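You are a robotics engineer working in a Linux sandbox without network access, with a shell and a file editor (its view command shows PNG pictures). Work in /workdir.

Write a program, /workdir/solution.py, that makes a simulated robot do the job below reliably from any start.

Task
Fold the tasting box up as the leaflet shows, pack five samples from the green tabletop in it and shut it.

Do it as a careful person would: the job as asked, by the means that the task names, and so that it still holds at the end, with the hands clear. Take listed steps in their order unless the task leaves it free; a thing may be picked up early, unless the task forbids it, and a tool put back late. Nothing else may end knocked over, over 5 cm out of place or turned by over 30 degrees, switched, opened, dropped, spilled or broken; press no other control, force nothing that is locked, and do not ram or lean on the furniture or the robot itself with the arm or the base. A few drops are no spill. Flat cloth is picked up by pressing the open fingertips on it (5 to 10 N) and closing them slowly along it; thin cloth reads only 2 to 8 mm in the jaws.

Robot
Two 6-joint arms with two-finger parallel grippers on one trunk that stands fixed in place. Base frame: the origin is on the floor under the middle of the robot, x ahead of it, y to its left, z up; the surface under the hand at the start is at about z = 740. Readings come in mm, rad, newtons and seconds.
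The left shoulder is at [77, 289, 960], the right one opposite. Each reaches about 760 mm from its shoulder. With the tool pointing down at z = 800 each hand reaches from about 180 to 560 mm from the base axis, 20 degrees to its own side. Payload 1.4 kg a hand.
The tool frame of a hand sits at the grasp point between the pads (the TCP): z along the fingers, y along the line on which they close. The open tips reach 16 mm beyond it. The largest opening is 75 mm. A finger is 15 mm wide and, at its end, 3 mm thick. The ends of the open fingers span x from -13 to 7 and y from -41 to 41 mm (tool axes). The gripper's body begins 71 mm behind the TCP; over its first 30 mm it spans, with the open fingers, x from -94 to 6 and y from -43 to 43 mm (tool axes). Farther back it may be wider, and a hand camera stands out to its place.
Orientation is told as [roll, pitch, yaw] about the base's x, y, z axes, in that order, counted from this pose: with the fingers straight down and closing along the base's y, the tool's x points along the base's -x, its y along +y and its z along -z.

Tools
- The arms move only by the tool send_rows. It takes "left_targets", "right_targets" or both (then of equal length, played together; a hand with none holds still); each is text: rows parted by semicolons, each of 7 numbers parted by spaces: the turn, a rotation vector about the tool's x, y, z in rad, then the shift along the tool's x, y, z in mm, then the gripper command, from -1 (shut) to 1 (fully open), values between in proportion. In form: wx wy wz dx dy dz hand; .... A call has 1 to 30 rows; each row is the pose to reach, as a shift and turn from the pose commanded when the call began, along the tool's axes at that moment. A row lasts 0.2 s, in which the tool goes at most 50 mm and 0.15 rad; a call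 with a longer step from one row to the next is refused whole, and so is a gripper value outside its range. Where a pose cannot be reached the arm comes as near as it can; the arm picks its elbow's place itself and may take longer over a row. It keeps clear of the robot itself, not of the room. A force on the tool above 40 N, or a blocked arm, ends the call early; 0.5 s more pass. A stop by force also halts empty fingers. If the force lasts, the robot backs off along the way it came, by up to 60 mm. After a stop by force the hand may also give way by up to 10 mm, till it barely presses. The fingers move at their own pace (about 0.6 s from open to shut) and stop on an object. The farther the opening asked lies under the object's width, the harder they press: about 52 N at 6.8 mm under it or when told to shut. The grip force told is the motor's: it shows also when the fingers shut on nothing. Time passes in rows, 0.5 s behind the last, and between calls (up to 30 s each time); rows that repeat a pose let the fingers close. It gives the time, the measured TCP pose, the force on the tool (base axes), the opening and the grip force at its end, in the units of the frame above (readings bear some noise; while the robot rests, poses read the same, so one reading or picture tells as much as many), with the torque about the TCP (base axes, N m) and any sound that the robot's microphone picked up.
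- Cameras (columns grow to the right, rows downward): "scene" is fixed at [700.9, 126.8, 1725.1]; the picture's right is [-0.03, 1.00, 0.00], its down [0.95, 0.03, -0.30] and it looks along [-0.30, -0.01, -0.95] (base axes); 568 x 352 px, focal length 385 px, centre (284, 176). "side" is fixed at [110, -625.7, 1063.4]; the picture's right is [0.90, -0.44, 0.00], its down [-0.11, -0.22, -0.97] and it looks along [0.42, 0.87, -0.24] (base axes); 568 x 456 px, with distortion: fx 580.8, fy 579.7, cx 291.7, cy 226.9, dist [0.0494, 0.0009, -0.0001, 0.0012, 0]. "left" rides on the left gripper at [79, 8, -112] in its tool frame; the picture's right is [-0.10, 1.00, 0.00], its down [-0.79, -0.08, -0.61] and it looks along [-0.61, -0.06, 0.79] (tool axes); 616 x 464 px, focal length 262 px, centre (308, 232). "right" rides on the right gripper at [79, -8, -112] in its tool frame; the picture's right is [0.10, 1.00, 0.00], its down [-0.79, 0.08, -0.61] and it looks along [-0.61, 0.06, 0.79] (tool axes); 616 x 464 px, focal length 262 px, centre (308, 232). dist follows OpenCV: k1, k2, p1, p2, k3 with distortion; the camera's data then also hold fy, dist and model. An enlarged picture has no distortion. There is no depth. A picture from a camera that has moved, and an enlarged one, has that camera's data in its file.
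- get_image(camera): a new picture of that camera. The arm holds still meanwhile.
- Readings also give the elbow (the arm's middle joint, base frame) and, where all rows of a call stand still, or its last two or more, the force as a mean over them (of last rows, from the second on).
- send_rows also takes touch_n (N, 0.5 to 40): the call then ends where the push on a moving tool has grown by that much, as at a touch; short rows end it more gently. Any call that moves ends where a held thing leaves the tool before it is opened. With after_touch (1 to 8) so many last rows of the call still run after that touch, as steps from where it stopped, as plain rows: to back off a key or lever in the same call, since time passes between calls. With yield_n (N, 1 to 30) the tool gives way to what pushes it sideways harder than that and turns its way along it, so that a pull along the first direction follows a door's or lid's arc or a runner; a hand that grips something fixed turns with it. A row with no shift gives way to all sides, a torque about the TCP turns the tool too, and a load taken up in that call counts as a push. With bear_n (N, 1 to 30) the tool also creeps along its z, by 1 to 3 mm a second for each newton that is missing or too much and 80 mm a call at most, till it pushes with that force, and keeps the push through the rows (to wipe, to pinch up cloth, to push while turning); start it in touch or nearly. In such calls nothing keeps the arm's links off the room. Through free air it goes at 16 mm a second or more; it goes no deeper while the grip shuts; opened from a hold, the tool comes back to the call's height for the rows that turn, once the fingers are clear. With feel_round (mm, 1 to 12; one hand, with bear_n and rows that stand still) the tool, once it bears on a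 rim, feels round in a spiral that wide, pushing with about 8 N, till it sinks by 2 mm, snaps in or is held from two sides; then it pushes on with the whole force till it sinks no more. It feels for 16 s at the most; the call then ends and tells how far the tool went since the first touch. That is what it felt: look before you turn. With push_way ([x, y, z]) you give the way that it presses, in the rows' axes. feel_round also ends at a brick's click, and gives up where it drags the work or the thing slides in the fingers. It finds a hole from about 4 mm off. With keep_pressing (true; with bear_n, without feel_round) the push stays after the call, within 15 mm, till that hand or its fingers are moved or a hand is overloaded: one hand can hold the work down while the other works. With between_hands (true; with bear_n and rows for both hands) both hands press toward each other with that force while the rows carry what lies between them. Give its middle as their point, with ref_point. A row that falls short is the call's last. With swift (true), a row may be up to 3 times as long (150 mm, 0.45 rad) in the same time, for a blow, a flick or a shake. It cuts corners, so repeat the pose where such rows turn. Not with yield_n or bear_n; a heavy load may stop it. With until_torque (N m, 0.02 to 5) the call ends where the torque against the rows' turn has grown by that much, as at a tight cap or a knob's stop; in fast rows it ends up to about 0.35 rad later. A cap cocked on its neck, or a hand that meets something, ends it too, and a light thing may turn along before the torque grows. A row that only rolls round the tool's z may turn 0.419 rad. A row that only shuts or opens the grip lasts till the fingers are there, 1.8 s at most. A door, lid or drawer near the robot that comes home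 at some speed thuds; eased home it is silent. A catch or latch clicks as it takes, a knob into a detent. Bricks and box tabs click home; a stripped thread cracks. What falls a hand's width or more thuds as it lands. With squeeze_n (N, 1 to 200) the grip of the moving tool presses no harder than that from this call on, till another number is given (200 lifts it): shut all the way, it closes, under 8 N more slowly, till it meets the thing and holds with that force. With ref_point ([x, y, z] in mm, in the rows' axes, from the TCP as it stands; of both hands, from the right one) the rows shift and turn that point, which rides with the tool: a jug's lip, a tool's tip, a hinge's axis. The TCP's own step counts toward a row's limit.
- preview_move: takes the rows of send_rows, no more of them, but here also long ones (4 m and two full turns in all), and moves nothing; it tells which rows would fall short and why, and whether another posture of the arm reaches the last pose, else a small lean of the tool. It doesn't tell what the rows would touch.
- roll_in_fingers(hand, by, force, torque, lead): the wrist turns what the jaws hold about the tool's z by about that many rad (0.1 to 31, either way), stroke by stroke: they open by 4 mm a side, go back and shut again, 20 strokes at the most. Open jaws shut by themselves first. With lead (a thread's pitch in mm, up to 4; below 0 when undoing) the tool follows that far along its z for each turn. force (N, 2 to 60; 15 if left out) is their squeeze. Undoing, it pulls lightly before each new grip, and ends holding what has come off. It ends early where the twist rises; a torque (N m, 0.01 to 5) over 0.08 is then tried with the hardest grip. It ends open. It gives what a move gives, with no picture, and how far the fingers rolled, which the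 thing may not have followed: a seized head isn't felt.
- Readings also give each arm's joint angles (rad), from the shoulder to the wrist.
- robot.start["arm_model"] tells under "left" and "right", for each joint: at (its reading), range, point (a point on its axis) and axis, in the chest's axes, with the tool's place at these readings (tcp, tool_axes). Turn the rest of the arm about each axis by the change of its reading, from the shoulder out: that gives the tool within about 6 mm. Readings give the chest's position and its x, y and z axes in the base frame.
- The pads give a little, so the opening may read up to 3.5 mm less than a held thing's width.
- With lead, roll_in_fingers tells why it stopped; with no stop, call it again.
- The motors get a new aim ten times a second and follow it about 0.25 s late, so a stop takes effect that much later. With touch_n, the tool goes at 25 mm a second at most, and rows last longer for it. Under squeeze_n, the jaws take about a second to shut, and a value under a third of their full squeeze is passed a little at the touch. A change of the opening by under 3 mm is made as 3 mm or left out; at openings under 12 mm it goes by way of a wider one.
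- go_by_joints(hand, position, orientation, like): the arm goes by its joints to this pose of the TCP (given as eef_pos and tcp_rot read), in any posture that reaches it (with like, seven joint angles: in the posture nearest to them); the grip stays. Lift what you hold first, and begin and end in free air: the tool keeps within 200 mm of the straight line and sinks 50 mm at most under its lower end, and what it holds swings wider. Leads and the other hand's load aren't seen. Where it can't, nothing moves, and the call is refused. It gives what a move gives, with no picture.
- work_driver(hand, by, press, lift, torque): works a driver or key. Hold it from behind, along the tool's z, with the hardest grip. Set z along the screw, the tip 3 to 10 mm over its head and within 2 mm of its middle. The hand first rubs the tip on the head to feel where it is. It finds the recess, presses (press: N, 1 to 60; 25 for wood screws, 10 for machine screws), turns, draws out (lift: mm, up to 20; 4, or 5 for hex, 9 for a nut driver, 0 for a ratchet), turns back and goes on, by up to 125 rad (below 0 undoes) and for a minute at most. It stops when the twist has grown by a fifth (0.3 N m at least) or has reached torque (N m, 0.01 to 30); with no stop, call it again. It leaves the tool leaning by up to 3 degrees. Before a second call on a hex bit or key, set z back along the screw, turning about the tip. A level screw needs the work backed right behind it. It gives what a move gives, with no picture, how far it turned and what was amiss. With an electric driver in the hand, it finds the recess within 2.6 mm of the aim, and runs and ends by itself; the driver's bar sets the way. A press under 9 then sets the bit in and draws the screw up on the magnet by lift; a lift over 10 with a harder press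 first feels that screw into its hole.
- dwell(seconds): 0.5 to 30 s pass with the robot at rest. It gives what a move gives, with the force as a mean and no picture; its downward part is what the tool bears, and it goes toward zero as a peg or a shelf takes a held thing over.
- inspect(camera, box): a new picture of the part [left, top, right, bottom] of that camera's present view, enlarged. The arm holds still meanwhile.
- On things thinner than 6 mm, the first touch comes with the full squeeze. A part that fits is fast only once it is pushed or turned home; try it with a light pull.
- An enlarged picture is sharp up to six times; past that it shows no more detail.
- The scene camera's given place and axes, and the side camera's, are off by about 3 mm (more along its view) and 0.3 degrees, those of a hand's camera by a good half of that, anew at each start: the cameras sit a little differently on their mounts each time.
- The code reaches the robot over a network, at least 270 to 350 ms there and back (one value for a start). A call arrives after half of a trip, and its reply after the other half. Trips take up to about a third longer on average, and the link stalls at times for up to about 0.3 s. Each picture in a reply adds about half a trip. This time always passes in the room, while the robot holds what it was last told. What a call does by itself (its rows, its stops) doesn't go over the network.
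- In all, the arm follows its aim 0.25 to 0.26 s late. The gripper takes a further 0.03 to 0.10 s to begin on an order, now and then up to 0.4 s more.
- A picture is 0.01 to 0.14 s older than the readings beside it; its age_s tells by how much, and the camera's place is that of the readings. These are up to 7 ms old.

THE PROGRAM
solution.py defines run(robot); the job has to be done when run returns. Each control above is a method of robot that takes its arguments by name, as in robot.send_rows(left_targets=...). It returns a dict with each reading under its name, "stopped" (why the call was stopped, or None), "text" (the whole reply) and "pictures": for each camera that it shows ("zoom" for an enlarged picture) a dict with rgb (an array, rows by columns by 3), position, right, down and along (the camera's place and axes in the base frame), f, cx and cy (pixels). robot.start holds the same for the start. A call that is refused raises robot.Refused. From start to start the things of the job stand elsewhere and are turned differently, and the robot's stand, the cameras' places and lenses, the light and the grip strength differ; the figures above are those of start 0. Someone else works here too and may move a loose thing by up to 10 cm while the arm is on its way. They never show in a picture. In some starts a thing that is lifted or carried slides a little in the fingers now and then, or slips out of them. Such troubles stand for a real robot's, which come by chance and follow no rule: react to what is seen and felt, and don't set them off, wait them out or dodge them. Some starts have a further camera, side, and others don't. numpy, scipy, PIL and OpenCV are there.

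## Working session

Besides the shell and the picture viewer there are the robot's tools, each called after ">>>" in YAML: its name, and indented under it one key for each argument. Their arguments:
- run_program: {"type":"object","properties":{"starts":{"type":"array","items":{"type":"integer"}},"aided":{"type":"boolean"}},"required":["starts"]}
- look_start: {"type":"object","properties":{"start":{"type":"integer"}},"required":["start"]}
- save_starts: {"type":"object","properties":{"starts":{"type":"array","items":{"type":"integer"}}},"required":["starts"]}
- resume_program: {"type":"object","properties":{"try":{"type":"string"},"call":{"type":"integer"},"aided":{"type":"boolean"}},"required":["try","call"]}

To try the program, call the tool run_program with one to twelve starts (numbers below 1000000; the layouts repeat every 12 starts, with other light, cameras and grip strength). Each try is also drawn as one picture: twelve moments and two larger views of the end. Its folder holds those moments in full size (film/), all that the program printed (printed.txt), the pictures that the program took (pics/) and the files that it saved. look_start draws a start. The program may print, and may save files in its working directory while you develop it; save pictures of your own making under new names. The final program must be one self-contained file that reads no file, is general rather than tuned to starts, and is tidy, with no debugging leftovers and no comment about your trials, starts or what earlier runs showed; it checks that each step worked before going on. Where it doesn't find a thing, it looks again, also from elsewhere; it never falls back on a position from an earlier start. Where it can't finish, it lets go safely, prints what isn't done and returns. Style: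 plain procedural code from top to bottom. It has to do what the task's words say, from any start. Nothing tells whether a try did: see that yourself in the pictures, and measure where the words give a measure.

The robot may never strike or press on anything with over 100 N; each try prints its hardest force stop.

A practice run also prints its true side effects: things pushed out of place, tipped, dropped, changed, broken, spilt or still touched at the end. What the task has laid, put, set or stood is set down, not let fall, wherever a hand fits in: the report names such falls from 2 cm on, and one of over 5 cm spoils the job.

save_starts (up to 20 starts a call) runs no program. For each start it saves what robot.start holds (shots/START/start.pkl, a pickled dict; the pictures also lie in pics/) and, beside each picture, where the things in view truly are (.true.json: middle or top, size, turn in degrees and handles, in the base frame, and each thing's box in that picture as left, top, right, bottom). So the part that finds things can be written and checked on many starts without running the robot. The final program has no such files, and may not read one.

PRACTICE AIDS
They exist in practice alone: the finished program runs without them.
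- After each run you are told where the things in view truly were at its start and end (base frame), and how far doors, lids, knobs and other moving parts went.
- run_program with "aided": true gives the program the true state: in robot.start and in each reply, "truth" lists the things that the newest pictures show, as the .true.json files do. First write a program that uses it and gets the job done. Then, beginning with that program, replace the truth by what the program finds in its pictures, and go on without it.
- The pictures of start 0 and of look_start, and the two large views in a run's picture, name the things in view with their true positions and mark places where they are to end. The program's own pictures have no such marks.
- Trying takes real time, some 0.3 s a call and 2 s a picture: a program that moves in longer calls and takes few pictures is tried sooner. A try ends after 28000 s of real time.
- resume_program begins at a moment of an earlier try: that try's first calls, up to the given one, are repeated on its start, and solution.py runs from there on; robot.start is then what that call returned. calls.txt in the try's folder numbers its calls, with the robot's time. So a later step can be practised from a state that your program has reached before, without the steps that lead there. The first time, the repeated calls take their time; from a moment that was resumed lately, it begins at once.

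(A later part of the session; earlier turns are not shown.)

>>> run_program:
  starts: [1019,1024,1025,1026,1027,1028,1029,1030,1031,1032,1033,1034]
  aided: false

```text
start 1019: the program ran to its end; ended at 1158 s after 439 calls; force stops 0; side effects: none; picture: runs/078_start1019/film.png
truly, at the start (base frame, mm): tasting box middle [405.0, 178.0, 741.0], turned 19.0 degrees; sample middle [314.0, -92.0, 751.0], turned -101.0 degrees; tasting box inside top [404.0, 179.0, 743.0], turned 19.0 degrees; sample middle [377.0, -121.0, 751.0], turned -103.0 degrees; sample middle [547.0, -116.0, 751.0], turned -121.0 degrees; sample middle [440.0, -89.0, 751.0], turned -99.0 degrees; sample middle [239.0, -81.0, 751.0], turned -101.0 degrees; tasting box left side middle [289.0, 138.0, 741.0], turned to -0.0 degrees (shut 90.0, open 0.0); tasting box left front ear middle [323.0, 41.0, 741.0], turned to -0.0 degrees (shut 90.0, open 0.0); tasting box front wall middle [438.0, 81.0, 741.0], turned to -0.0 degrees (shut 90.0, open 0.0); tasting box left back ear middle [256.0, 234.0, 741.0], turned to 0.0 degrees (shut 90.0, open 0.0); tasting box wall top middle [448.0, 54.0, 741.0], turned to 0.0 degrees (shut 90.0, open 0.0); tasting box inner wall middle [457.0, 27.0, 741.0], turned to 0.0 degrees (shut 90.0, open 0.0); salver middle [350.0, -298.0, 750.0], turned -90.0 degrees; tasting box back wall middle [371.0, 274.0, 741.0], turned to 0.0 degrees (shut 90.0, open 0.0); tasting box right side middle [520.0, 218.0, 741.0], turned to -0.0 degrees (shut 90.0, open 0.0)
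truly, at the end (base frame, mm): tasting box middle [425.0, 82.0, 741.0], turned 0.0 degrees; sample middle [492.0, 86.0, 754.0], turned -84.0 degrees; tasting box inside top [425.0, 83.0, 743.0], turned 0.0 degrees; sample middle [463.0, 80.0, 754.0], turned -88.0 degrees; sample middle [437.0, 84.0, 754.0], turned -83.0 degrees; sample middle [405.0, 83.0, 754.0], turned -85.0 degrees; sample middle [369.0, 84.0, 754.0], turned -90.0 degrees; salver middle [350.0, -298.0, 750.0], turned -90.0 degrees; tasting box left back ear middle [357.0, 155.0, 767.0], turned to 89.5 degrees (shut 90.0, open 0.0); tasting box back wall middle [425.0, 159.0, 767.0], turned to 87.5 degrees (shut 90.0, open 0.0); tasting box right back ear middle [494.0, 155.0, 767.0], turned to 89.6 degrees (shut 90.0, open 0.0); tasting box left lid wing middle [332.0, 86.0, 774.0], turned to 88.5 degrees (shut 90.0, open 0.0); tasting box left side middle [328.0, 82.0, 767.0], turned to 89.2 degrees (shut 90.0, open 0.0)
truly, parts that move: tasting box left side turns from 90 (shut) to 0 (open) degrees: -0 at the start, -0 to 123.8 on the way, 89.2 at the end; tasting box left front ear turns from 90 (shut) to 0 (open) degrees: -0 at the start, -1 to 146.6 on the way, 89.6 at the end; tasting box front wall turns from 90 (shut) to 0 (open) degrees: -0 at the start, -3.2 to 90.5 on the way, 89.5 at the end; tasting box left back ear turns from 90 (shut) to 0 (open) degrees: 0 at the start, 0 to 148.5 on the way, 89.5 at the end; tasting box wall top turns from 90 (shut) to 0 (open) degrees: 0 at the start, -0.1 to 98.4 on the way, 80.3 at the end; tasting box inner wall turns from 90 (shut) to 0 (open) degrees: 0 at the start, 0 to 110.4 on the way, 98.9 at the end; tasting box back wall turns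 from 90 (shut) to 0 (open) degrees: 0 at the start, -1.4 to 90.5 on the way, 87.5 at the end; tasting box right side turns from 90 (shut) to 0 (open) degrees: -0 at the start, -0.1 to 135.3 on the way, 88.8 at the end
packing the samples: stopped in row 7 (right hand): the held thing left the tool; the commanded pose is now the measured one; looking again
The box is folded, packed and shut.

start 1024: the program ran to its end; ended at 1134 s after 440 calls; force stops 2, the hardest at 40 N; side effects: none; picture: runs/078_start1024/film.png
truly, at the start (base frame, mm): tasting box middle [342.0, -18.0, 741.0], turned 6.0 degrees; sample middle [471.0, -257.0, 751.0], turned -91.0 degrees; tasting box inside top [342.0, -16.0, 743.0], turned 6.0 degrees; sample middle [251.0, -246.0, 751.0], turned -72.0 degrees; sample middle [412.0, -264.0, 751.0], turned -92.0 degrees; sample middle [540.0, -306.0, 751.0], turned -108.0 degrees; sample middle [338.0, -270.0, 751.0], turned -101.0 degrees; tasting box left side middle [220.0, -31.0, 741.0], turned to 0.0 degrees (shut 90.0, open 0.0); tasting box left back ear middle [209.0, 70.0, 741.0], turned to 0.0 degrees (shut 90.0, open 0.0); tasting box back wall middle [330.0, 84.0, 741.0], turned to 0.0 degrees (shut 90.0, open 0.0); salver middle [350.0, -448.0, 750.0], turned -90.0 degrees; tasting box left front ear middle [232.0, -133.0, 741.0], turned to -0.0 degrees (shut 90.0, open 0.0); tasting box front wall middle [353.0, -119.0, 741.0], turned to -0.0 degrees (shut 90.0, open 0.0); tasting box left lid wing middle [208.0, 171.0, 741.0], turned to 0.0 degrees (shut 90.0, open 0.0); tasting box wall top middle [357.0, -148.0, 741.0], turned to 0.0 degrees (shut 90.0, open 0.0); tasting box lid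 middle [319.0, 180.0, 741.0], turned to 0.0 degrees (shut 90.0, open 0.0)
truly, at the end (base frame, mm): tasting box middle [424.0, 85.0, 741.0], turned 1.0 degrees; sample middle [492.0, 87.0, 754.0], turned -83.0 degrees; tasting box inside top [424.0, 86.0, 743.0], turned 1.0 degrees; sample middle [464.0, 82.0, 754.0], turned -85.0 degrees; sample middle [432.0, 86.0, 754.0], turned -88.0 degrees; sample middle [404.0, 85.0, 754.0], turned -81.0 degrees; sample middle [368.0, 85.0, 754.0], turned -89.0 degrees; salver middle [350.0, -448.0, 750.0], turned -90.0 degrees; tasting box left back ear middle [355.0, 157.0, 767.0], turned to 89.4 degrees (shut 90.0, open 0.0); tasting box back wall middle [423.0, 162.0, 767.0], turned to 87.5 degrees (shut 90.0, open 0.0); tasting box right back ear middle [492.0, 159.0, 767.0], turned to 89.6 degrees (shut 90.0, open 0.0); tasting box left lid wing middle [332.0, 88.0, 773.0], turned to 88.5 degrees (shut 90.0, open 0.0); tasting box left side middle [327.0, 84.0, 767.0], turned to 89.2 degrees (shut 90.0, open 0.0)
truly, parts that move: tasting box left side turns from 90 (shut) to 0 (open) degrees: 0 at the start, 0 to 128.8 on the way, 89.2 at the end; tasting box left back ear turns from 90 (shut) to 0 (open) degrees: 0 at the start, 0 to 148.6 on the way, 89.4 at the end; tasting box back wall turns from 90 (shut) to 0 (open) degrees: 0 at the start, -1.3 to 90.5 on the way, 87.5 at the end; tasting box left front ear turns from 90 (shut) to 0 (open) degrees: -0 at the start, -0.7 to 147.2 on the way, 89.6 at the end; tasting box front wall turns from 90 (shut) to 0 (open) degrees: -0 at the start, -3.3 to 90.5 on the way, 89.5 at the end; tasting box left lid wing turns from 90 (shut) to 0 (open) degrees: 0 at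 the start, -0.1 to 150.3 on the way, 88.5 at the end; tasting box wall top turns from 90 (shut) to 0 (open) degrees: 0 at the start, -0.1 to 96.6 on the way, 81.4 at the end; tasting box lid turns from 90 (shut) to 0 (open) degrees: 0 at the start, -8 to 92.1 on the way, 92.1 at the end
raising the near side: stopped in row 6 (left hand): the force on the tool passed its limit at 40 N (the readings are from after the stop); the commanded pose is now the measured one; looking again
raising the near side: stopped in row 6 (left hand): the force on the tool passed its limit at 40 N (the readings are from after the stop); the commanded pose is now the measured one; looking again
packing the samples: stopped in row 5 (right hand): the held thing left the tool; the commanded pose is now the measured one; looking again
The box is folded, packed and shut.

start 1025: the program ran to its end; ended at 1212 s after 471 calls; force stops 0; side effects: none; picture: runs/078_start1025/film.png
truly, at the start (base frame, mm): tasting box middle [530.0, 31.0, 741.0], turned 20.0 degrees; sample middle [467.0, -202.0, 751.0], turned -81.0 degrees; tasting box inside top [530.0, 32.0, 743.0], turned 20.0 degrees; sample middle [710.0, -226.0, 751.0], turned -119.0 degrees; sample middle [535.0, -242.0, 751.0], turned -89.0 degrees; sample middle [395.0, -220.0, 751.0], turned -100.0 degrees; sample middle [606.0, -278.0, 751.0], turned -116.0 degrees; tasting box left back ear middle [381.0, 86.0, 741.0], turned to 0.0 degrees (shut 90.0, open 0.0); tasting box left side middle [415.0, -10.0, 741.0], turned to -0.0 degrees (shut 90.0, open 0.0); tasting box left lid wing middle [357.0, 184.0, 741.0], turned to 0.0 degrees (shut 90.0, open 0.0); tasting box left front ear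 middle [450.0, -107.0, 741.0], turned to -0.0 degrees (shut 90.0, open 0.0); tasting box back wall middle [496.0, 127.0, 741.0], turned to 0.0 degrees (shut 90.0, open 0.0); tasting box lid middle [463.0, 219.0, 741.0], turned to 0.0 degrees (shut 90.0, open 0.0); tasting box front wall middle [565.0, -65.0, 741.0], turned to -0.0 degrees (shut 90.0, open 0.0); salver middle [500.0, -448.0, 750.0], turned -90.0 degrees; tasting box wall top middle [574.0, -93.0, 741.0], turned to 0.0 degrees (shut 90.0, open 0.0)
truly, at the end (base frame, mm): tasting box middle [427.0, 88.0, 741.0], turned 0.0 degrees; sample middle [496.0, 87.0, 754.0], turned -91.0 degrees; tasting box inside top [427.0, 89.0, 743.0], turned 0.0 degrees; sample middle [467.0, 90.0, 754.0], turned -86.0 degrees; sample middle [437.0, 88.0, 754.0], turned -86.0 degrees; sample middle [408.0, 89.0, 754.0], turned -83.0 degrees; sample middle [373.0, 90.0, 754.0], turned -89.0 degrees; salver middle [500.0, -448.0, 750.0], turned -90.0 degrees; tasting box left back ear middle [359.0, 161.0, 767.0], turned to 89.4 degrees (shut 90.0, open 0.0); tasting box back wall middle [427.0, 166.0, 767.0], turned to 87.4 degrees (shut 90.0, open 0.0); tasting box right back ear middle [496.0, 161.0, 767.0], turned to 89.5 degrees (shut 90.0, open 0.0); tasting box left lid wing middle [334.0, 92.0, 774.0], turned to 87.9 degrees (shut 90.0, open 0.0); tasting box left side middle [330.0, 88.0, 767.0], turned to 89.7 degrees (shut 90.0, open 0.0); tasting box lid middle [427.0, 95.0, 794.0], turned to 91.5 degrees (shut 90.0, open 0.0)
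truly, parts that move: tasting box left back ear turns from 90 (shut) to 0 (open) degrees: 0 at the start, -1.1 to 148.2 on the way, 89.4 at the end; tasting box left side turns from 90 (shut) to 0 (open) degrees: -0 at the start, -0 to 134.8 on the way, 89.7 at the end; tasting box left lid wing turns from 90 (shut) to 0 (open) degrees: 0 at the start, -1.2 to 148.8 on the way, 87.9 at the end; tasting box left front ear turns from 90 (shut) to 0 (open) degrees: -0 at the start, -1.5 to 145.9 on the way, 89.6 at the end; tasting box back wall turns from 90 (shut) to 0 (open) degrees: 0 at the start, -1.3 to 90.5 on the way, 87.4 at the end; tasting box lid turns from 90 (shut) to 0 (open) degrees: 0 at the start, -7.9 to 91.5 on the way, 91.5 at the end; tasting box front wall turns from 90 (shut) to 0 (open) degrees: -0 at the start, -1.6 to 90.5 on the way, 89.5 at the end; tasting box wall top turns from 90 (shut) to 0 (open) degrees: 0 at the start, -0.1 to 98.4 on the way, 79.5 at the end
packing the samples: stopped in row 6 (right hand): the held thing left the tool; the commanded pose is now the measured one; looking again
packing the samples: the sample is not where it was; looking again
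The box is folded, packed and shut.

start 1026: the program ran to its end; ended at 1337 s after 515 calls; force stops 3, the hardest at 40 N; side effects: none; picture: runs/078_start1026/film.png
truly, at the start (base frame, mm): tasting box middle [487.0, 185.0, 741.0], turned -1.0 degrees; sample middle [570.0, -114.0, 751.0], turned -87.0 degrees; tasting box inside top [487.0, 187.0, 743.0], turned -1.0 degrees; sample middle [435.0, -125.0, 751.0], turned -100.0 degrees; sample middle [355.0, -50.0, 751.0], turned -76.0 degrees; sample middle [646.0, -100.0, 751.0], turned -72.0 degrees; sample middle [509.0, -81.0, 751.0], turned -97.0 degrees; tasting box left side middle [365.0, 188.0, 741.0], turned to -0.0 degrees (shut 90.0, open 0.0); salver middle [450.0, -298.0, 750.0], turned -90.0 degrees; tasting box left front ear middle [363.0, 85.0, 741.0], turned to -0.0 degrees (shut 90.0, open 0.0); tasting box left back ear middle [367.0, 290.0, 741.0], turned to 0.0 degrees (shut 90.0, open 0.0); tasting box inner wall middle [484.0, 26.0, 741.0], turned to 0.0 degrees (shut 90.0, open 0.0); tasting box front wall middle [485.0, 83.0, 741.0], turned to -0.0 degrees (shut 90.0, open 0.0); tasting box wall top middle [484.0, 54.0, 741.0], turned to 0.0 degrees (shut 90.0, open 0.0); tasting box back wall middle [489.0, 287.0, 741.0], turned to 0.0 degrees (shut 90.0, open 0.0); tasting box left lid wing middle [380.0, 390.0, 741.0], turned to 0.0 degrees (shut 90.0, open 0.0)
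truly, at the end (base frame, mm): tasting box middle [412.0, 95.0, 741.0], turned 0.0 degrees; sample middle [478.0, 96.0, 754.0], turned -87.0 degrees; tasting box inside top [412.0, 97.0, 743.0], turned 0.0 degrees; sample middle [449.0, 99.0, 754.0], turned -86.0 degrees; sample middle [421.0, 98.0, 754.0], turned -84.0 degrees; sample middle [394.0, 99.0, 754.0], turned -83.0 degrees; sample middle [357.0, 96.0, 754.0], turned -89.0 degrees; salver middle [450.0, -298.0, 750.0], turned -90.0 degrees; tasting box left back ear middle [344.0, 169.0, 767.0], turned to 89.5 degrees (shut 90.0, open 0.0); tasting box back wall middle [412.0, 173.0, 767.0], turned to 87.5 degrees (shut 90.0, open 0.0); tasting box right back ear middle [480.0, 168.0, 767.0], turned to 89.5 degrees (shut 90.0, open 0.0); tasting box left lid wing middle [319.0, 99.0, 773.0], turned to 88.5 degrees (shut 90.0, open 0.0); tasting box left side middle [315.0, 95.0, 767.0], turned to 89.2 degrees (shut 90.0, open 0.0); tasting box lid middle [412.0, 102.0, 793.0], turned to 92.1 degrees (shut 90.0, open 0.0)
truly, parts that move: tasting box left side turns from 90 (shut) to 0 (open) degrees: -0 at the start, -0 to 127.1 on the way, 89.2 at the end; tasting box left front ear turns from 90 (shut) to 0 (open) degrees: -0 at the start, -0.1 to 147 on the way, 89.6 at the end; tasting box left back ear turns from 90 (shut) to 0 (open) degrees: 0 at the start, -1.2 to 148 on the way, 89.5 at the end; tasting box inner wall turns from 90 (shut) to 0 (open) degrees: 0 at the start, -0.1 to 109.7 on the way, 98.2 at the end; tasting box front wall turns from 90 (shut) to 0 (open) degrees: -0 at the start, -1.8 to 90.4 on the way, 89.5 at the end; tasting box wall top turns from 90 (shut) to 0 (open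) degrees: 0 at the start, -0.1 to 97.2 on the way, 80.9 at the end; tasting box back wall turns from 90 (shut) to 0 (open) degrees: 0 at the start, -1.3 to 90.5 on the way, 87.5 at the end; tasting box left lid wing turns from 90 (shut) to 0 (open) degrees: 0 at the start, 0 to 149.4 on the way, 88.5 at the end
raising the near side: stopped in row 5 (left hand): the force on the tool passed its limit at 40 N (the readings are from after the stop); the commanded pose is now the measured one; looking again
raising the near side: stopped in row 2 (left hand): the force on the tool passed its limit at 40 N (the readings are from after the stop); the commanded pose is now the measured one; looking again
raising the near side: stopped in row 18 (left hand): the force on the tool passed its limit at 40 N (the readings are from after the stop); the commanded pose is now the measured one; looking again
The box is folded, packed and shut.

start 1027: the program ran to its end; ended at 1186 s after 453 calls; force stops 4, the hardest at 40 N; side effects: none; picture: runs/078_start1027/film.png
truly, at the start (base frame, mm): tasting box middle [348.0, 45.0, 741.0], turned -21.0 degrees; sample middle [540.0, -226.0, 751.0], turned -100.0 degrees; tasting box inside top [349.0, 47.0, 743.0], turned -21.0 degrees; sample middle [423.0, -194.0, 751.0], turned -61.0 degrees; sample middle [256.0, -227.0, 751.0], turned -97.0 degrees; sample middle [516.0, -102.0, 751.0], turned -88.0 degrees; sample middle [323.0, -228.0, 751.0], turned -91.0 degrees; tasting box left front ear middle [198.0, -8.0, 741.0], turned to -0.0 degrees (shut 90.0, open 0.0); tasting box front wall middle [312.0, -51.0, 741.0], turned to -0.0 degrees (shut 90.0, open 0.0); tasting box left side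 middle [234.0, 88.0, 741.0], turned to -0.0 degrees (shut 90.0, open 0.0); tasting box wall top middle [302.0, -78.0, 741.0], turned to 0.0 degrees (shut 90.0, open 0.0); tasting box inner wall middle [292.0, -104.0, 741.0], turned to 0.0 degrees (shut 90.0, open 0.0); tasting box left back ear middle [270.0, 183.0, 741.0], turned to 0.0 degrees (shut 90.0, open 0.0); tasting box back wall middle [384.0, 141.0, 741.0], turned to 0.0 degrees (shut 90.0, open 0.0); tasting box right front ear middle [426.0, -94.0, 741.0], turned to -0.0 degrees (shut 90.0, open 0.0); salver middle [350.0, -398.0, 750.0], turned -90.0 degrees
truly, at the end (base frame, mm): tasting box middle [425.0, 80.0, 741.0], turned 0.0 degrees; sample middle [492.0, 78.0, 754.0], turned -90.0 degrees; tasting box inside top [425.0, 82.0, 743.0], turned 0.0 degrees; sample middle [462.0, 83.0, 754.0], turned -86.0 degrees; sample middle [435.0, 87.0, 754.0], turned -82.0 degrees; sample middle [407.0, 81.0, 754.0], turned -84.0 degrees; sample middle [369.0, 84.0, 754.0], turned -89.0 degrees; salver middle [350.0, -398.0, 750.0], turned -90.0 degrees; tasting box left back ear middle [357.0, 154.0, 767.0], turned to 89.4 degrees (shut 90.0, open 0.0); tasting box back wall middle [425.0, 158.0, 767.0], turned to 87.5 degrees (shut 90.0, open 0.0); tasting box right back ear middle [494.0, 153.0, 767.0], turned to 89.6 degrees (shut 90.0, open 0.0); tasting box left lid wing middle [332.0, 85.0, 774.0], turned to 88.7 degrees (shut 90.0, open 0.0); tasting box left side middle [328.0, 81.0, 767.0], turned to 89.8 degrees (shut 90.0, open 0.0); tasting box lid middle [425.0, 88.0, 793.0], turned to 92.1 degrees (shut 90.0, open 0.0)
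truly, parts that move: tasting box left front ear turns from 90 (shut) to 0 (open) degrees: -0 at the start, -0.9 to 146.6 on the way, 89.6 at the end; tasting box front wall turns from 90 (shut) to 0 (open) degrees: -0 at the start, -1.7 to 90.5 on the way, 89.5 at the end; tasting box left side turns from 90 (shut) to 0 (open) degrees: -0 at the start, -0 to 134.7 on the way, 89.8 at the end; tasting box wall top turns from 90 (shut) to 0 (open) degrees: 0 at the start, -0.1 to 98.6 on the way, 79.8 at the end; tasting box inner wall turns from 90 (shut) to 0 (open) degrees: 0 at the start, 0 to 110.4 on the way, 99.3 at the end; tasting box left back ear turns from 90 (shut) to 0 (open) degrees: 0 at the start, -1.5 to 148.2 on the way, 89.4 at the end; tasting box back wall turns from 90 (shut) to 0 (open) degrees: 0 at the start, -1.3 to 90.5 on the way, 87.5 at the end; tasting box right front ear turns from 90 (shut) to 0 (open) degrees: -0 at the start, -1.8 to 140.3 on the way, 89.6 at the end
raising the far side: stopped in row 4 (left hand): the force on the tool passed its limit at 40 N (the readings are from after the stop); the commanded pose is now the measured one; looking again
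raising the far side: stopped in row 8 (left hand): the force on the tool passed its limit at 40 N (the readings are from after the stop); the commanded pose is now the measured one; looking again
raising the far side: stopped in row 8 (left hand): the force on the tool passed its limit at 40 N (the readings are from after the stop); the commanded pose is now the measured one; looking again
raising the near side: stopped in row 20 (left hand): the force on the tool passed its limit at 40 N (the readings are from after the stop); the commanded pose is now the measured one; looking again
The box is folded, packed and shut.

start 1028: the program ran to its end; ended at 1113 s after 421 calls; force stops 0; side effects: none; picture: runs/078_start1028/film.png
truly, at the start (base frame, mm): tasting box middle [470.0, 35.0, 742.0], turned -5.0 degrees; sample middle [316.0, -150.0, 751.0], turned -101.0 degrees; tasting box inside top [470.0, 36.0, 743.0], turned -5.0 degrees; sample middle [394.0, -260.0, 751.0], turned -84.0 degrees; sample middle [510.0, -228.0, 751.0], turned -93.0 degrees; sample middle [577.0, -328.0, 751.0], turned -118.0 degrees; sample middle [462.0, -241.0, 751.0], turned -93.0 degrees; tasting box left side middle [348.0, 45.0, 742.0], turned to 0.0 degrees (shut 90.0, open 0.0); tasting box left back ear middle [357.0, 146.0, 742.0], turned to 0.0 degrees (shut 90.0, open 0.0); tasting box left front ear middle [340.0, -57.0, 741.0], turned to 0.0 degrees (shut 90.0, open 0.0); tasting box left lid wing middle [376.0, 246.0, 742.0], turned to 0.0 degrees (shut 90.0, open 0.0); tasting box back wall middle [479.0, 136.0, 742.0], turned to -0.0 degrees (shut 90.0, open 0.0); tasting box front wall middle [461.0, -67.0, 741.0], turned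 to 0.0 degrees (shut 90.0, open 0.0); tasting box wall top middle [459.0, -96.0, 741.0], turned to 0.0 degrees (shut 90.0, open 0.0); tasting box inner wall middle [456.0, -124.0, 741.0], turned to 0.0 degrees (shut 90.0, open 0.0); tasting box lid middle [487.0, 233.0, 742.0], turned to -0.0 degrees (shut 90.0, open 0.0)
truly, at the end (base frame, mm): tasting box middle [414.0, 85.0, 741.0], turned -1.0 degrees; sample middle [479.0, 84.0, 754.0], turned -89.0 degrees; tasting box inside top [414.0, 86.0, 743.0], turned -1.0 degrees; sample middle [449.0, 89.0, 754.0], turned -86.0 degrees; sample middle [424.0, 89.0, 754.0], turned -85.0 degrees; sample middle [394.0, 87.0, 754.0], turned -84.0 degrees; sample middle [357.0, 91.0, 754.0], turned -89.0 degrees; salver middle [400.0, -448.0, 750.0], turned -90.0 degrees; tasting box left back ear middle [347.0, 159.0, 767.0], turned to 89.4 degrees (shut 90.0, open 0.0); tasting box back wall middle [416.0, 163.0, 767.0], turned to 87.4 degrees (shut 90.0, open 0.0); tasting box right back ear middle [484.0, 157.0, 767.0], turned to 89.5 degrees (shut 90.0, open 0.0); tasting box left lid wing middle [322.0, 90.0, 775.0], turned to 88.5 degrees (shut 90.0, open 0.0); tasting box left side middle [318.0, 86.0, 767.0], turned to 89.1 degrees (shut 90.0, open 0.0); tasting box lid middle [415.0, 92.0, 794.0], turned to 91.3 degrees (shut 90.0, open 0.0)
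truly, parts that move: tasting box left side turns from 90 (shut) to 0 (open) degrees: 0 at the start, 0 to 125.6 on the way, 89.1 at the end; tasting box left back ear turns from 90 (shut) to 0 (open) degrees: 0 at the start, -1.2 to 147.8 on the way, 89.4 at the end; tasting box left front ear turns from 90 (shut) to 0 (open) degrees: 0 at the start, -0.2 to 146.9 on the way, 89.6 at the end; tasting box left lid wing turns from 90 (shut) to 0 (open) degrees: 0 at the start, 0 to 149.7 on the way, 88.5 at the end; tasting box back wall turns from 90 (shut) to 0 (open) degrees: -0 at the start, -1.4 to 90.5 on the way, 87.4 at the end; tasting box front wall turns from 90 (shut) to 0 (open) degrees: 0 at the start, -2.8 to 90.4 on the way, 89.5 at the end; tasting box wall top turns from 90 (shut) to 0 (open) degrees: 0 at the start, -0.1 to 97.9 on the way, 79.7 at the end; tasting box inner wall turns from 90 (shut) to 0 (open) degrees: 0 at the start, 0 to 109.9 on the way, 99.5 at the end
The box is folded, packed and shut.

start 1029: the program ran to its end; ended at 1106 s after 417 calls; force stops 1, the hardest at 40 N; side effects: none; picture: runs/078_start1029/film.png
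truly, at the start (base frame, mm): tasting box middle [452.0, 96.0, 741.0], turned 17.0 degrees; sample middle [503.0, -174.0, 751.0], turned -99.0 degrees; tasting box inside top [452.0, 98.0, 743.0], turned 17.0 degrees; sample middle [431.0, -176.0, 751.0], turned -74.0 degrees; sample middle [619.0, -237.0, 751.0], turned -87.0 degrees; sample middle [330.0, -149.0, 751.0], turned -96.0 degrees; sample middle [573.0, -230.0, 751.0], turned -91.0 degrees; tasting box left back ear middle [306.0, 158.0, 741.0], turned to 0.0 degrees (shut 90.0, open 0.0); tasting box left side middle [335.0, 61.0, 741.0], turned to -0.0 degrees (shut 90.0, open 0.0); tasting box left lid wing middle [286.0, 257.0, 741.0], turned to 0.0 degrees (shut 90.0, open 0.0); tasting box left front ear middle [365.0, -37.0, 741.0], turned to -0.0 degrees (shut 90.0, open 0.0); tasting box back wall middle [422.0, 194.0, 741.0], turned to 0.0 degrees (shut 90.0, open 0.0); tasting box lid middle [394.0, 287.0, 741.0], turned to 0.0 degrees (shut 90.0, open 0.0); tasting box front wall middle [482.0, -1.0, 741.0], turned to -0.0 degrees (shut 90.0, open 0.0); tasting box wall top middle [490.0, -29.0, 741.0], turned to 0.0 degrees (shut 90.0, open 0.0); tasting box inner wall middle [499.0, -56.0, 741.0], turned to 0.0 degrees (shut 90.0, open 0.0)
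truly, at the end (base frame, mm): tasting box middle [425.0, 76.0, 741.0], turned 0.0 degrees; sample middle [493.0, 76.0, 754.0], turned -85.0 degrees; tasting box inside top [425.0, 78.0, 743.0], turned 0.0 degrees; sample middle [465.0, 74.0, 754.0], turned -86.0 degrees; sample middle [434.0, 78.0, 754.0], turned -84.0 degrees; sample middle [406.0, 79.0, 754.0], turned -85.0 degrees; sample middle [369.0, 77.0, 754.0], turned -88.0 degrees; salver middle [450.0, -398.0, 750.0], turned -90.0 degrees; tasting box left back ear middle [357.0, 150.0, 767.0], turned to 89.4 degrees (shut 90.0, open 0.0); tasting box back wall middle [425.0, 154.0, 767.0], turned to 87.4 degrees (shut 90.0, open 0.0); tasting box right back ear middle [493.0, 149.0, 767.0], turned to 89.5 degrees (shut 90.0, open 0.0); tasting box left lid wing middle [332.0, 80.0, 774.0], turned to 88.1 degrees (shut 90.0, open 0.0); tasting box left side middle [328.0, 76.0, 767.0], turned to 89.5 degrees (shut 90.0, open 0.0); tasting box lid middle [425.0, 83.0, 794.0], turned to 91.4 degrees (shut 90.0, open 0.0)
truly, parts that move: tasting box left back ear turns from 90 (shut) to 0 (open) degrees: 0 at the start, 0 to 148.7 on the way, 89.4 at the end; tasting box left side turns from 90 (shut) to 0 (open) degrees: -0 at the start, -0 to 132.5 on the way, 89.5 at the end; tasting box left lid wing turns from 90 (shut) to 0 (open) degrees: 0 at the start, -3.3 to 149.1 on the way, 88.1 at the end; tasting box left front ear turns from 90 (shut) to 0 (open) degrees: -0 at the start, -0.7 to 146.9 on the way, 89.6 at the end; tasting box back wall turns from 90 (shut) to 0 (open) degrees: 0 at the start, -1.3 to 90.5 on the way, 87.4 at the end; tasting box lid turns from 90 (shut) to 0 (open) degrees: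 0 at the start, -7.9 to 91.4 on the way, 91.4 at the end; tasting box front wall turns from 90 (shut) to 0 (open) degrees: -0 at the start, -2 to 90.5 on the way, 89.5 at the end; tasting box wall top turns from 90 (shut) to 0 (open) degrees: 0 at the start, -0.1 to 97.4 on the way, 79.9 at the end
raising the far side: stopped in row 8 (left hand): the force on the tool passed its limit at 40 N (the readings are from after the stop); the commanded pose is now the measured one; looking again
The box is folded, packed and shut.

start 1030: the program ran to its end; ended at 1199 s after 469 calls; force stops 0; side effects: none; picture: runs/078_start1030/film.png
truly, at the start (base frame, mm): tasting box middle [499.0, 162.0, 741.0], turned 6.0 degrees; sample middle [616.0, -125.0, 751.0], turned -87.0 degrees; tasting box inside top [499.0, 164.0, 743.0], turned 6.0 degrees; sample middle [379.0, -109.0, 751.0], turned -89.0 degrees; sample middle [472.0, -94.0, 751.0], turned -104.0 degrees; sample middle [554.0, -96.0, 751.0], turned -76.0 degrees; sample middle [669.0, -68.0, 751.0], turned -97.0 degrees; tasting box left side middle [378.0, 150.0, 741.0], turned to -0.0 degrees (shut 90.0, open 0.0); tasting box left back ear middle [368.0, 251.0, 741.0], turned to 0.0 degrees (shut 90.0, open 0.0); tasting box back wall middle [489.0, 264.0, 741.0], turned to 0.0 degrees (shut 90.0, open 0.0); tasting box left front ear middle [388.0, 48.0, 741.0], turned to -0.0 degrees (shut 90.0, open 0.0); tasting box left lid wing middle [368.0, 353.0, 741.0], turned to 0.0 degrees (shut 90.0, open 0.0); tasting box lid middle [479.0, 361.0, 741.0], turned to 0.0 degrees (shut 90.0, open 0.0); tasting box front wall middle [509.0, 60.0, 741.0], turned to -0.0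 degrees (shut 90.0, open 0.0); tasting box wall top middle [512.0, 32.0, 741.0], turned to 0.0 degrees (shut 90.0, open 0.0); tasting box inner wall middle [515.0, 3.0, 741.0], turned to 0.0 degrees (shut 90.0, open 0.0)
truly, at the end (base frame, mm): tasting box middle [424.0, 78.0, 741.0], turned -1.0 degrees; sample middle [494.0, 76.0, 754.0], turned -85.0 degrees; tasting box inside top [424.0, 79.0, 743.0], turned -1.0 degrees; sample middle [462.0, 78.0, 754.0], turned -88.0 degrees; sample middle [435.0, 78.0, 754.0], turned -86.0 degrees; sample middle [404.0, 85.0, 754.0], turned -83.0 degrees; sample middle [367.0, 81.0, 754.0], turned -89.0 degrees; salver middle [500.0, -298.0, 750.0], turned -90.0 degrees; tasting box left back ear middle [357.0, 152.0, 767.0], turned to 89.4 degrees (shut 90.0, open 0.0); tasting box back wall middle [425.0, 155.0, 767.0], turned to 87.4 degrees (shut 90.0, open 0.0); tasting box right back ear middle [493.0, 150.0, 767.0], turned to 89.5 degrees (shut 90.0, open 0.0); tasting box left lid wing middle [332.0, 83.0, 775.0], turned to 88.8 degrees (shut 90.0, open 0.0); tasting box left side middle [327.0, 79.0, 767.0], turned to 89.1 degrees (shut 90.0, open 0.0); tasting box lid middle [424.0, 85.0, 794.0], turned to 91.4 degrees (shut 90.0, open 0.0)
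truly, parts that move: tasting box left side turns from 90 (shut) to 0 (open) degrees: -0 at the start, -0 to 125.7 on the way, 89.1 at the end; tasting box left back ear turns from 90 (shut) to 0 (open) degrees: 0 at the start, -1.4 to 147.7 on the way, 89.4 at the end; tasting box back wall turns from 90 (shut) to 0 (open) degrees: 0 at the start, -1.4 to 90.5 on the way, 87.4 at the end; tasting box left front ear turns from 90 (shut) to 0 (open) degrees: -0 at the start, -0.9 to 147.2 on the way, 89.6 at the end; tasting box left lid wing turns from 90 (shut) to 0 (open) degrees: 0 at the start, 0 to 150.8 on the way, 88.8 at the end; tasting box lid turns from 90 (shut) to 0 (open) degrees: 0 at the start, -7.6 to 91.4 on the way, 91.4 at the end; tasting box front wall turns from 90 (shut) to 0 (open) degrees: -0 at the start, -1.9 to 90.5 on the way, 89.5 at the end; tasting box wall top turns from 90 (shut) to 0 (open) degrees: 0 at the start, -0.1 to 97.7 on the way, 79.3 at the end
packing the samples: stopped in row 5 (right hand): the held thing left the tool; the commanded pose is now the measured one; looking again
The box is folded, packed and shut.

start 1031: the program ran to its end; ended at 1211 s after 460 calls; force stops 0; side effects: none; picture: runs/078_start1031/film.png
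truly, at the start (base frame, mm): tasting box middle [405.0, 178.0, 741.0], turned 19.0 degrees; sample middle [314.0, -92.0, 751.0], turned -101.0 degrees; tasting box inside top [404.0, 179.0, 743.0], turned 19.0 degrees; sample middle [377.0, -121.0, 751.0], turned -103.0 degrees; sample middle [547.0, -116.0, 751.0], turned -121.0 degrees; sample middle [440.0, -89.0, 751.0], turned -99.0 degrees; sample middle [239.0, -81.0, 751.0], turned -101.0 degrees; tasting box left side middle [289.0, 138.0, 741.0], turned to -0.0 degrees (shut 90.0, open 0.0); tasting box left front ear middle [323.0, 41.0, 741.0], turned to -0.0 degrees (shut 90.0, open 0.0); tasting box left back ear middle [256.0, 234.0, 741.0], turned to 0.0 degrees (shut 90.0, open 0.0); tasting box front wall middle [438.0, 81.0, 741.0], turned to -0.0 degrees (shut 90.0, open 0.0); tasting box wall top middle [448.0, 54.0, 741.0], turned to 0.0 degrees (shut 90.0, open 0.0); salver middle [350.0, -298.0, 750.0], turned -90.0 degrees; tasting box back wall middle [371.0, 274.0, 741.0], turned to 0.0 degrees (shut 90.0, open 0.0); tasting box inner wall middle [457.0, 27.0, 741.0], turned to 0.0 degrees (shut 90.0, open 0.0); tasting box left lid wing middle [233.0, 333.0, 741.0], turned to 0.0 degrees (shut 90.0, open 0.0)
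truly, at the end (base frame, mm): tasting box middle [428.0, 85.0, 741.0], turned -1.0 degrees; sample middle [498.0, 85.0, 754.0], turned -86.0 degrees; tasting box inside top [428.0, 87.0, 743.0], turned -1.0 degrees; sample middle [470.0, 88.0, 754.0], turned -84.0 degrees; sample middle [440.0, 86.0, 754.0], turned -86.0 degrees; sample middle [410.0, 87.0, 754.0], turned -84.0 degrees; sample middle [373.0, 87.0, 754.0], turned -90.0 degrees; salver middle [350.0, -298.0, 750.0], turned -90.0 degrees; tasting box left back ear middle [361.0, 160.0, 767.0], turned to 89.4 degrees (shut 90.0, open 0.0); tasting box back wall middle [429.0, 163.0, 767.0], turned to 87.3 degrees (shut 90.0, open 0.0); tasting box right back ear middle [497.0, 158.0, 767.0], turned to 89.4 degrees (shut 90.0, open 0.0); tasting box left lid wing middle [336.0, 90.0, 777.0], turned to 88.6 degrees (shut 90.0, open 0.0); tasting box left side middle [331.0, 87.0, 767.0], turned to 89.0 degrees (shut 90.0, open 0.0); tasting box lid middle [428.0, 93.0, 796.0], turned to 89.9 degrees (shut 90.0, open 0.0)
truly, parts that move: tasting box left side turns from 90 (shut) to 0 (open) degrees: -0 at the start, -0 to 125.7 on the way, 89 at the end; tasting box left front ear turns from 90 (shut) to 0 (open) degrees: -0 at the start, -0.8 to 146.8 on the way, 89.6 at the end; tasting box left back ear turns from 90 (shut) to 0 (open) degrees: 0 at the start, -0.1 to 148.7 on the way, 89.4 at the end; tasting box front wall turns from 90 (shut) to 0 (open) degrees: -0 at the start, -1.6 to 90.4 on the way, 89.5 at the end; tasting box wall top turns from 90 (shut) to 0 (open) degrees: 0 at the start, -0.1 to 98 on the way, 80 at the end; tasting box back wall turns from 90 (shut) to 0 (open)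 degrees: 0 at the start, -1.8 to 90.5 on the way, 87.3 at the end; tasting box inner wall turns from 90 (shut) to 0 (open) degrees: 0 at the start, -0.1 to 110 on the way, 99.1 at the end; tasting box left lid wing turns from 90 (shut) to 0 (open) degrees: 0 at the start, 0 to 149.8 on the way, 88.6 at the end
raising the near side: stopped in row 6 (left hand): the held thing left the tool; the commanded pose is now the measured one; looking again
The box is folded, packed and shut.

start 1032: the program ran to its end; ended at 1225 s after 460 calls; force stops 0; side effects: none; picture: runs/078_start1032/film.png
truly, at the start (base frame, mm): tasting box middle [419.0, 137.0, 741.0], turned 5.0 degrees; sample middle [547.0, -97.0, 751.0], turned -93.0 degrees; tasting box inside top [418.0, 139.0, 743.0], turned 5.0 degrees; sample middle [363.0, -113.0, 751.0], turned -84.0 degrees; sample middle [502.0, -109.0, 751.0], turned -87.0 degrees; sample middle [447.0, -107.0, 751.0], turned -86.0 degrees; sample middle [621.0, -152.0, 751.0], turned -75.0 degrees; tasting box left side middle [297.0, 127.0, 741.0], turned to -0.0 degrees (shut 90.0, open 0.0); tasting box left back ear middle [288.0, 228.0, 741.0], turned to 0.0 degrees (shut 90.0, open 0.0); tasting box left front ear middle [306.0, 24.0, 741.0], turned to -0.0 degrees (shut 90.0, open 0.0); tasting box back wall middle [410.0, 239.0, 741.0], turned to 0.0 degrees (shut 90.0, open 0.0); tasting box front wall middle [427.0, 35.0, 741.0], turned to -0.0 degrees (shut 90.0, open 0.0); tasting box left lid wing middle [291.0, 329.0, 741.0], turned to 0.0 degrees (shut 90.0, open 0.0); tasting box wall top middle [430.0, 6.0, 741.0], turned to 0.0 degrees (shut 90.0, open 0.0); tasting box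 inner wall middle [432.0, -22.0, 741.0], turned to 0.0 degrees (shut 90.0, open 0.0); tasting box lid middle [402.0, 335.0, 741.0], turned to 0.0 degrees (shut 90.0, open 0.0)
truly, at the end (base frame, mm): tasting box middle [424.0, 61.0, 741.0], turned -2.0 degrees; sample middle [495.0, 62.0, 754.0], turned -87.0 degrees; tasting box inside top [424.0, 63.0, 743.0], turned -2.0 degrees; sample middle [464.0, 63.0, 754.0], turned -89.0 degrees; sample middle [436.0, 64.0, 754.0], turned -85.0 degrees; sample middle [407.0, 61.0, 754.0], turned -88.0 degrees; sample middle [369.0, 69.0, 754.0], turned -90.0 degrees; salver middle [450.0, -298.0, 750.0], turned -90.0 degrees; tasting box left back ear middle [358.0, 137.0, 767.0], turned to 89.4 degrees (shut 90.0, open 0.0); tasting box back wall middle [427.0, 139.0, 767.0], turned to 87.5 degrees (shut 90.0, open 0.0); tasting box right back ear middle [495.0, 132.0, 767.0], turned to 89.6 degrees (shut 90.0, open 0.0); tasting box left lid wing middle [331.0, 69.0, 773.0], turned to 88.3 degrees (shut 90.0, open 0.0)
truly, parts that move: tasting box left side turns from 90 (shut) to 0 (open) degrees: -0 at the start, -0 to 134.5 on the way, 89.6 at the end; tasting box left back ear turns from 90 (shut) to 0 (open) degrees: 0 at the start, -1.2 to 147.8 on the way, 89.4 at the end; tasting box left front ear turns from 90 (shut) to 0 (open) degrees: -0 at the start, -0.7 to 147 on the way, 89.6 at the end; tasting box back wall turns from 90 (shut) to 0 (open) degrees: 0 at the start, -1.3 to 90.5 on the way, 87.5 at the end; tasting box front wall turns from 90 (shut) to 0 (open) degrees: -0 at the start, -1.9 to 90.4 on the way, 89.5 at the end; tasting box left lid wing turns from 90 (shut) to 0 (open) degrees: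 0 at the start, -1 to 149.1 on the way, 88.3 at the end; tasting box wall top turns from 90 (shut) to 0 (open) degrees: 0 at the start, -0.1 to 98.2 on the way, 82.3 at the end; tasting box inner wall turns from 90 (shut) to 0 (open) degrees: 0 at the start, -0.1 to 111.7 on the way, 96.8 at the end
The box is folded, packed and shut.

start 1033: the program ran to its end; ended at 1113 s after 427 calls; force stops 0; side effects: none; picture: runs/078_start1033/film.png
truly, at the start (base frame, mm): tasting box middle [448.0, 135.0, 741.0], turned 7.0 degrees; sample middle [459.0, -127.0, 751.0], turned -95.0 degrees; tasting box inside top [448.0, 137.0, 743.0], turned 7.0 degrees; sample middle [586.0, -145.0, 751.0], turned -96.0 degrees; sample middle [337.0, -111.0, 751.0], turned -96.0 degrees; sample middle [277.0, -69.0, 751.0], turned -82.0 degrees; sample middle [523.0, -116.0, 751.0], turned -88.0 degrees; tasting box left side middle [327.0, 120.0, 741.0], turned to -0.0 degrees (shut 90.0, open 0.0); tasting box left front ear middle [340.0, 18.0, 741.0], turned to -0.0 degrees (shut 90.0, open 0.0); tasting box left back ear middle [314.0, 221.0, 741.0], turned to 0.0 degrees (shut 90.0, open 0.0); salver middle [400.0, -298.0, 750.0], turned -90.0 degrees; tasting box front wall middle [461.0, 34.0, 741.0], turned to -0.0 degrees (shut 90.0, open 0.0); tasting box wall top middle [464.0, 5.0, 741.0], turned to 0.0 degrees (shut 90.0, open 0.0); tasting box back wall middle [435.0, 237.0, 741.0], turned to 0.0 degrees (shut 90.0, open 0.0); tasting box inner wall middle [468.0, -23.0, 741.0], turned to 0.0 degrees (shut 90.0, open 0.0); tasting box left lid wing middle [312.0, 322.0, 741.0], turned to 0.0 degrees (shut 90.0, open 0.0)
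truly, at the end (base frame, mm): tasting box middle [420.0, 85.0, 741.0], turned -1.0 degrees; sample middle [491.0, 85.0, 754.0], turned -85.0 degrees; tasting box inside top [420.0, 87.0, 743.0], turned -1.0 degrees; sample middle [462.0, 86.0, 754.0], turned -85.0 degrees; sample middle [432.0, 87.0, 754.0], turned -86.0 degrees; sample middle [403.0, 87.0, 754.0], turned -84.0 degrees; sample middle [366.0, 82.0, 754.0], turned -90.0 degrees; salver middle [400.0, -298.0, 750.0], turned -90.0 degrees; tasting box left back ear middle [352.0, 159.0, 767.0], turned to 89.4 degrees (shut 90.0, open 0.0); tasting box back wall middle [421.0, 163.0, 767.0], turned to 87.4 degrees (shut 90.0, open 0.0); tasting box right back ear middle [489.0, 158.0, 767.0], turned to 89.5 degrees (shut 90.0, open 0.0); tasting box left lid wing middle [327.0, 90.0, 774.0], turned to 87.9 degrees (shut 90.0, open 0.0); tasting box left side middle [323.0, 86.0, 767.0], turned to 89.6 degrees (shut 90.0, open 0.0); tasting box lid middle [420.0, 92.0, 794.0], turned to 91.5 degrees (shut 90.0, open 0.0)
truly, parts that move: tasting box left side turns from 90 (shut) to 0 (open) degrees: -0 at the start, -0 to 135.1 on the way, 89.6 at the end; tasting box left front ear turns from 90 (shut) to 0 (open) degrees: -0 at the start, -1.6 to 146.7 on the way, 89.6 at the end; tasting box left back ear turns from 90 (shut) to 0 (open) degrees: 0 at the start, -1.6 to 148.1 on the way, 89.4 at the end; tasting box front wall turns from 90 (shut) to 0 (open) degrees: -0 at the start, -1.8 to 90.4 on the way, 89.5 at the end; tasting box wall top turns from 90 (shut) to 0 (open) degrees: 0 at the start, -0.1 to 97.8 on the way, 80.7 at the end; tasting box back wall turns from 90 (shut) to 0 (open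) degrees: 0 at the start, -1.3 to 90.5 on the way, 87.4 at the end; tasting box inner wall turns from 90 (shut) to 0 (open) degrees: 0 at the start, 0 to 110.3 on the way, 98.5 at the end; tasting box left lid wing turns from 90 (shut) to 0 (open) degrees: 0 at the start, 0 to 149.1 on the way, 87.9 at the end
packing the samples: the sample is not where it was; looking again
The box is folded, packed and shut.

start 1034: the program ran to its end; ended at 1101 s after 455 calls; force stops 0; side effects: sample was let fall 3 cm into its place; picture: runs/078_start1034/film.png
truly, at the start (base frame, mm): tasting box middle [327.0, 119.0, 741.0], turned 11.0 degrees; sample middle [339.0, -158.0, 751.0], turned -73.0 degrees; tasting box inside top [326.0, 121.0, 743.0], turned 11.0 degrees; sample middle [242.0, -139.0, 751.0], turned -70.0 degrees; sample middle [460.0, -127.0, 751.0], turned -93.0 degrees; sample middle [410.0, -180.0, 751.0], turned -86.0 degrees; sample middle [515.0, -108.0, 751.0], turned -90.0 degrees; tasting box front wall middle [347.0, 19.0, 741.0], turned to -0.0 degrees (shut 90.0, open 0.0); tasting box back wall middle [306.0, 219.0, 741.0], turned to 0.0 degrees (shut 90.0, open 0.0); tasting box left side middle [207.0, 95.0, 741.0], turned to -0.0 degrees (shut 90.0, open 0.0); tasting box wall top middle [353.0, -9.0, 741.0], turned to 0.0 degrees (shut 90.0, open 0.0); tasting box right side middle [446.0, 143.0, 741.0], turned to -0.0 degrees (shut 90.0, open 0.0); tasting box left front ear middle [227.0, -6.0, 741.0], turned to -0.0 degrees (shut 90.0, open 0.0); tasting box inner wall middle [358.0, -37.0, 741.0], turned to 0.0 degrees (shut 90.0, open 0.0); tasting box left back ear middle [187.0, 195.0, 741.0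], turned to 0.0 degrees (shut 90.0, open 0.0); tasting box right front ear middle [467.0, 43.0, 741.0], turned to -0.0 degrees (shut 90.0, open 0.0)
truly, at the end (base frame, mm): tasting box middle [426.0, 81.0, 741.0], turned 0.0 degrees; sample middle [213.0, -190.0, 751.0], turned -73.0 degrees; tasting box inside top [426.0, 83.0, 743.0], turned 0.0 degrees; sample middle [493.0, 86.0, 754.0], turned -85.0 degrees; sample middle [464.0, 83.0, 754.0], turned -87.0 degrees; sample middle [434.0, 87.0, 754.0], turned -84.0 degrees; sample middle [397.0, 83.0, 754.0], turned -89.0 degrees; tasting box wall top middle [426.0, 8.0, 793.0], turned to 80.2 degrees (shut 90.0, open 0.0); tasting box inner wall middle [426.0, 12.0, 769.0], turned to 98.9 degrees (shut 90.0, open 0.0); tasting box front wall middle [426.0, 5.0, 767.0], turned to 89.5 degrees (shut 90.0, open 0.0); tasting box left front ear middle [358.0, 9.0, 767.0], turned to 89.6 degrees (shut 90.0, open 0.0); tasting box left side middle [329.0, 82.0, 767.0], turned to 89.1 degrees (shut 90.0, open 0.0); tasting box right front ear middle [493.0, 8.0, 768.0], turned to 89.6 degrees (shut 90.0, open 0.0); tasting box right side middle [523.0, 81.0, 767.0], turned to 88.8 degrees (shut 90.0, open 0.0); tasting box left back ear middle [358.0, 156.0, 767.0], turned to 88.0 degrees (shut 90.0, open 0.0); tasting box right back ear middle [495.0, 157.0, 768.0], turned to 84.6 degrees (shut 90.0, open 0.0)
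truly, parts that move: tasting box front wall turns from 90 (shut) to 0 (open) degrees: -0 at the start, -4.5 to 90.5 on the way, 89.5 at the end; tasting box back wall turns from 90 (shut) to 0 (open) degrees: 0 at the start, -1.3 to 43.1 on the way, 38.5 at the end; tasting box left side turns from 90 (shut) to 0 (open) degrees: -0 at the start, -0 to 134.5 on the way, 89.1 at the end; tasting box wall top turns from 90 (shut) to 0 (open) degrees: 0 at the start, -0.1 to 98.4 on the way, 80.2 at the end; tasting box right side turns from 90 (shut) to 0 (open) degrees: -0 at the start, -0 to 134.8 on the way, 88.8 at the end; tasting box left front ear turns from 90 (shut) to 0 (open) degrees: -0 at the start, -1.4 to 146.2 on the way, 89.6 at the end; tasting box inner wall turns from 90 (shut) to 0 (open) degrees: 0 at the start, 0 to 110 on the way, 98.9 at the end; tasting box left back ear turns from 90 (shut) to 0 (open) degrees: 0 at the start, -0.6 to 148.4 on the way, 88 at the end
in row 6 (right hand): the held thing left the tool; the commanded pose is now the measured one; looking again
packing the samples: stopped in row 5 (right hand): the held thing left the tool; the commanded pose is now the measured one; looking again
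packing the samples: the right hand cannot reach there; looking again
packing the samples: the right hand cannot reach there; looking again
packing the samples: the right hand cannot reach there; looking again
packing the samples: the right hand cannot reach there; looking again
packing the samples: the right hand cannot reach there; looking again
packing the samples: the right hand cannot reach there; looking again
packing the samples: the right hand cannot reach there; looking again
packing the samples: the right hand cannot reach there; looking again
packing the samples: the right hand cannot reach there; looking again
packing the samples: the right hand cannot reach there; looking again
packing the samples: the right hand cannot reach there; looking again
packing the samples: the right hand cannot reach there; looking again
packing the samples: the right hand cannot reach there; looking again
packing the samples: the right hand cannot reach there; looking again
packing the samples: the right hand cannot reach there; looking again
packing the samples: the right hand cannot reach there; looking again
packing the samples: the right hand cannot reach there; looking again
packing the samples: the right hand cannot reach there; looking again
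packing the samples: the right hand cannot reach there; looking again
packing the samples: the right hand cannot reach there; looking again
packing the samples: the right hand cannot reach there; looking again
packing the samples: the right hand cannot reach there; looking again
packing the samples: the right hand cannot reach there; looking again
packing the samples: the right hand cannot reach there; looking again
packing the samples: the right hand cannot reach there; looking again
packing the samples: the right hand cannot reach there; looking again
packing the samples: the right hand cannot reach there; looking again
packing the samples: the right hand cannot reach there; looking again
packing the samples: the right hand cannot reach there; looking again
packing the samples: the right hand cannot reach there; looking again
packing the samples: the right hand cannot reach there; looking again
Stopped (packing the samples). Not done: packing the samples, shutting the lid
```

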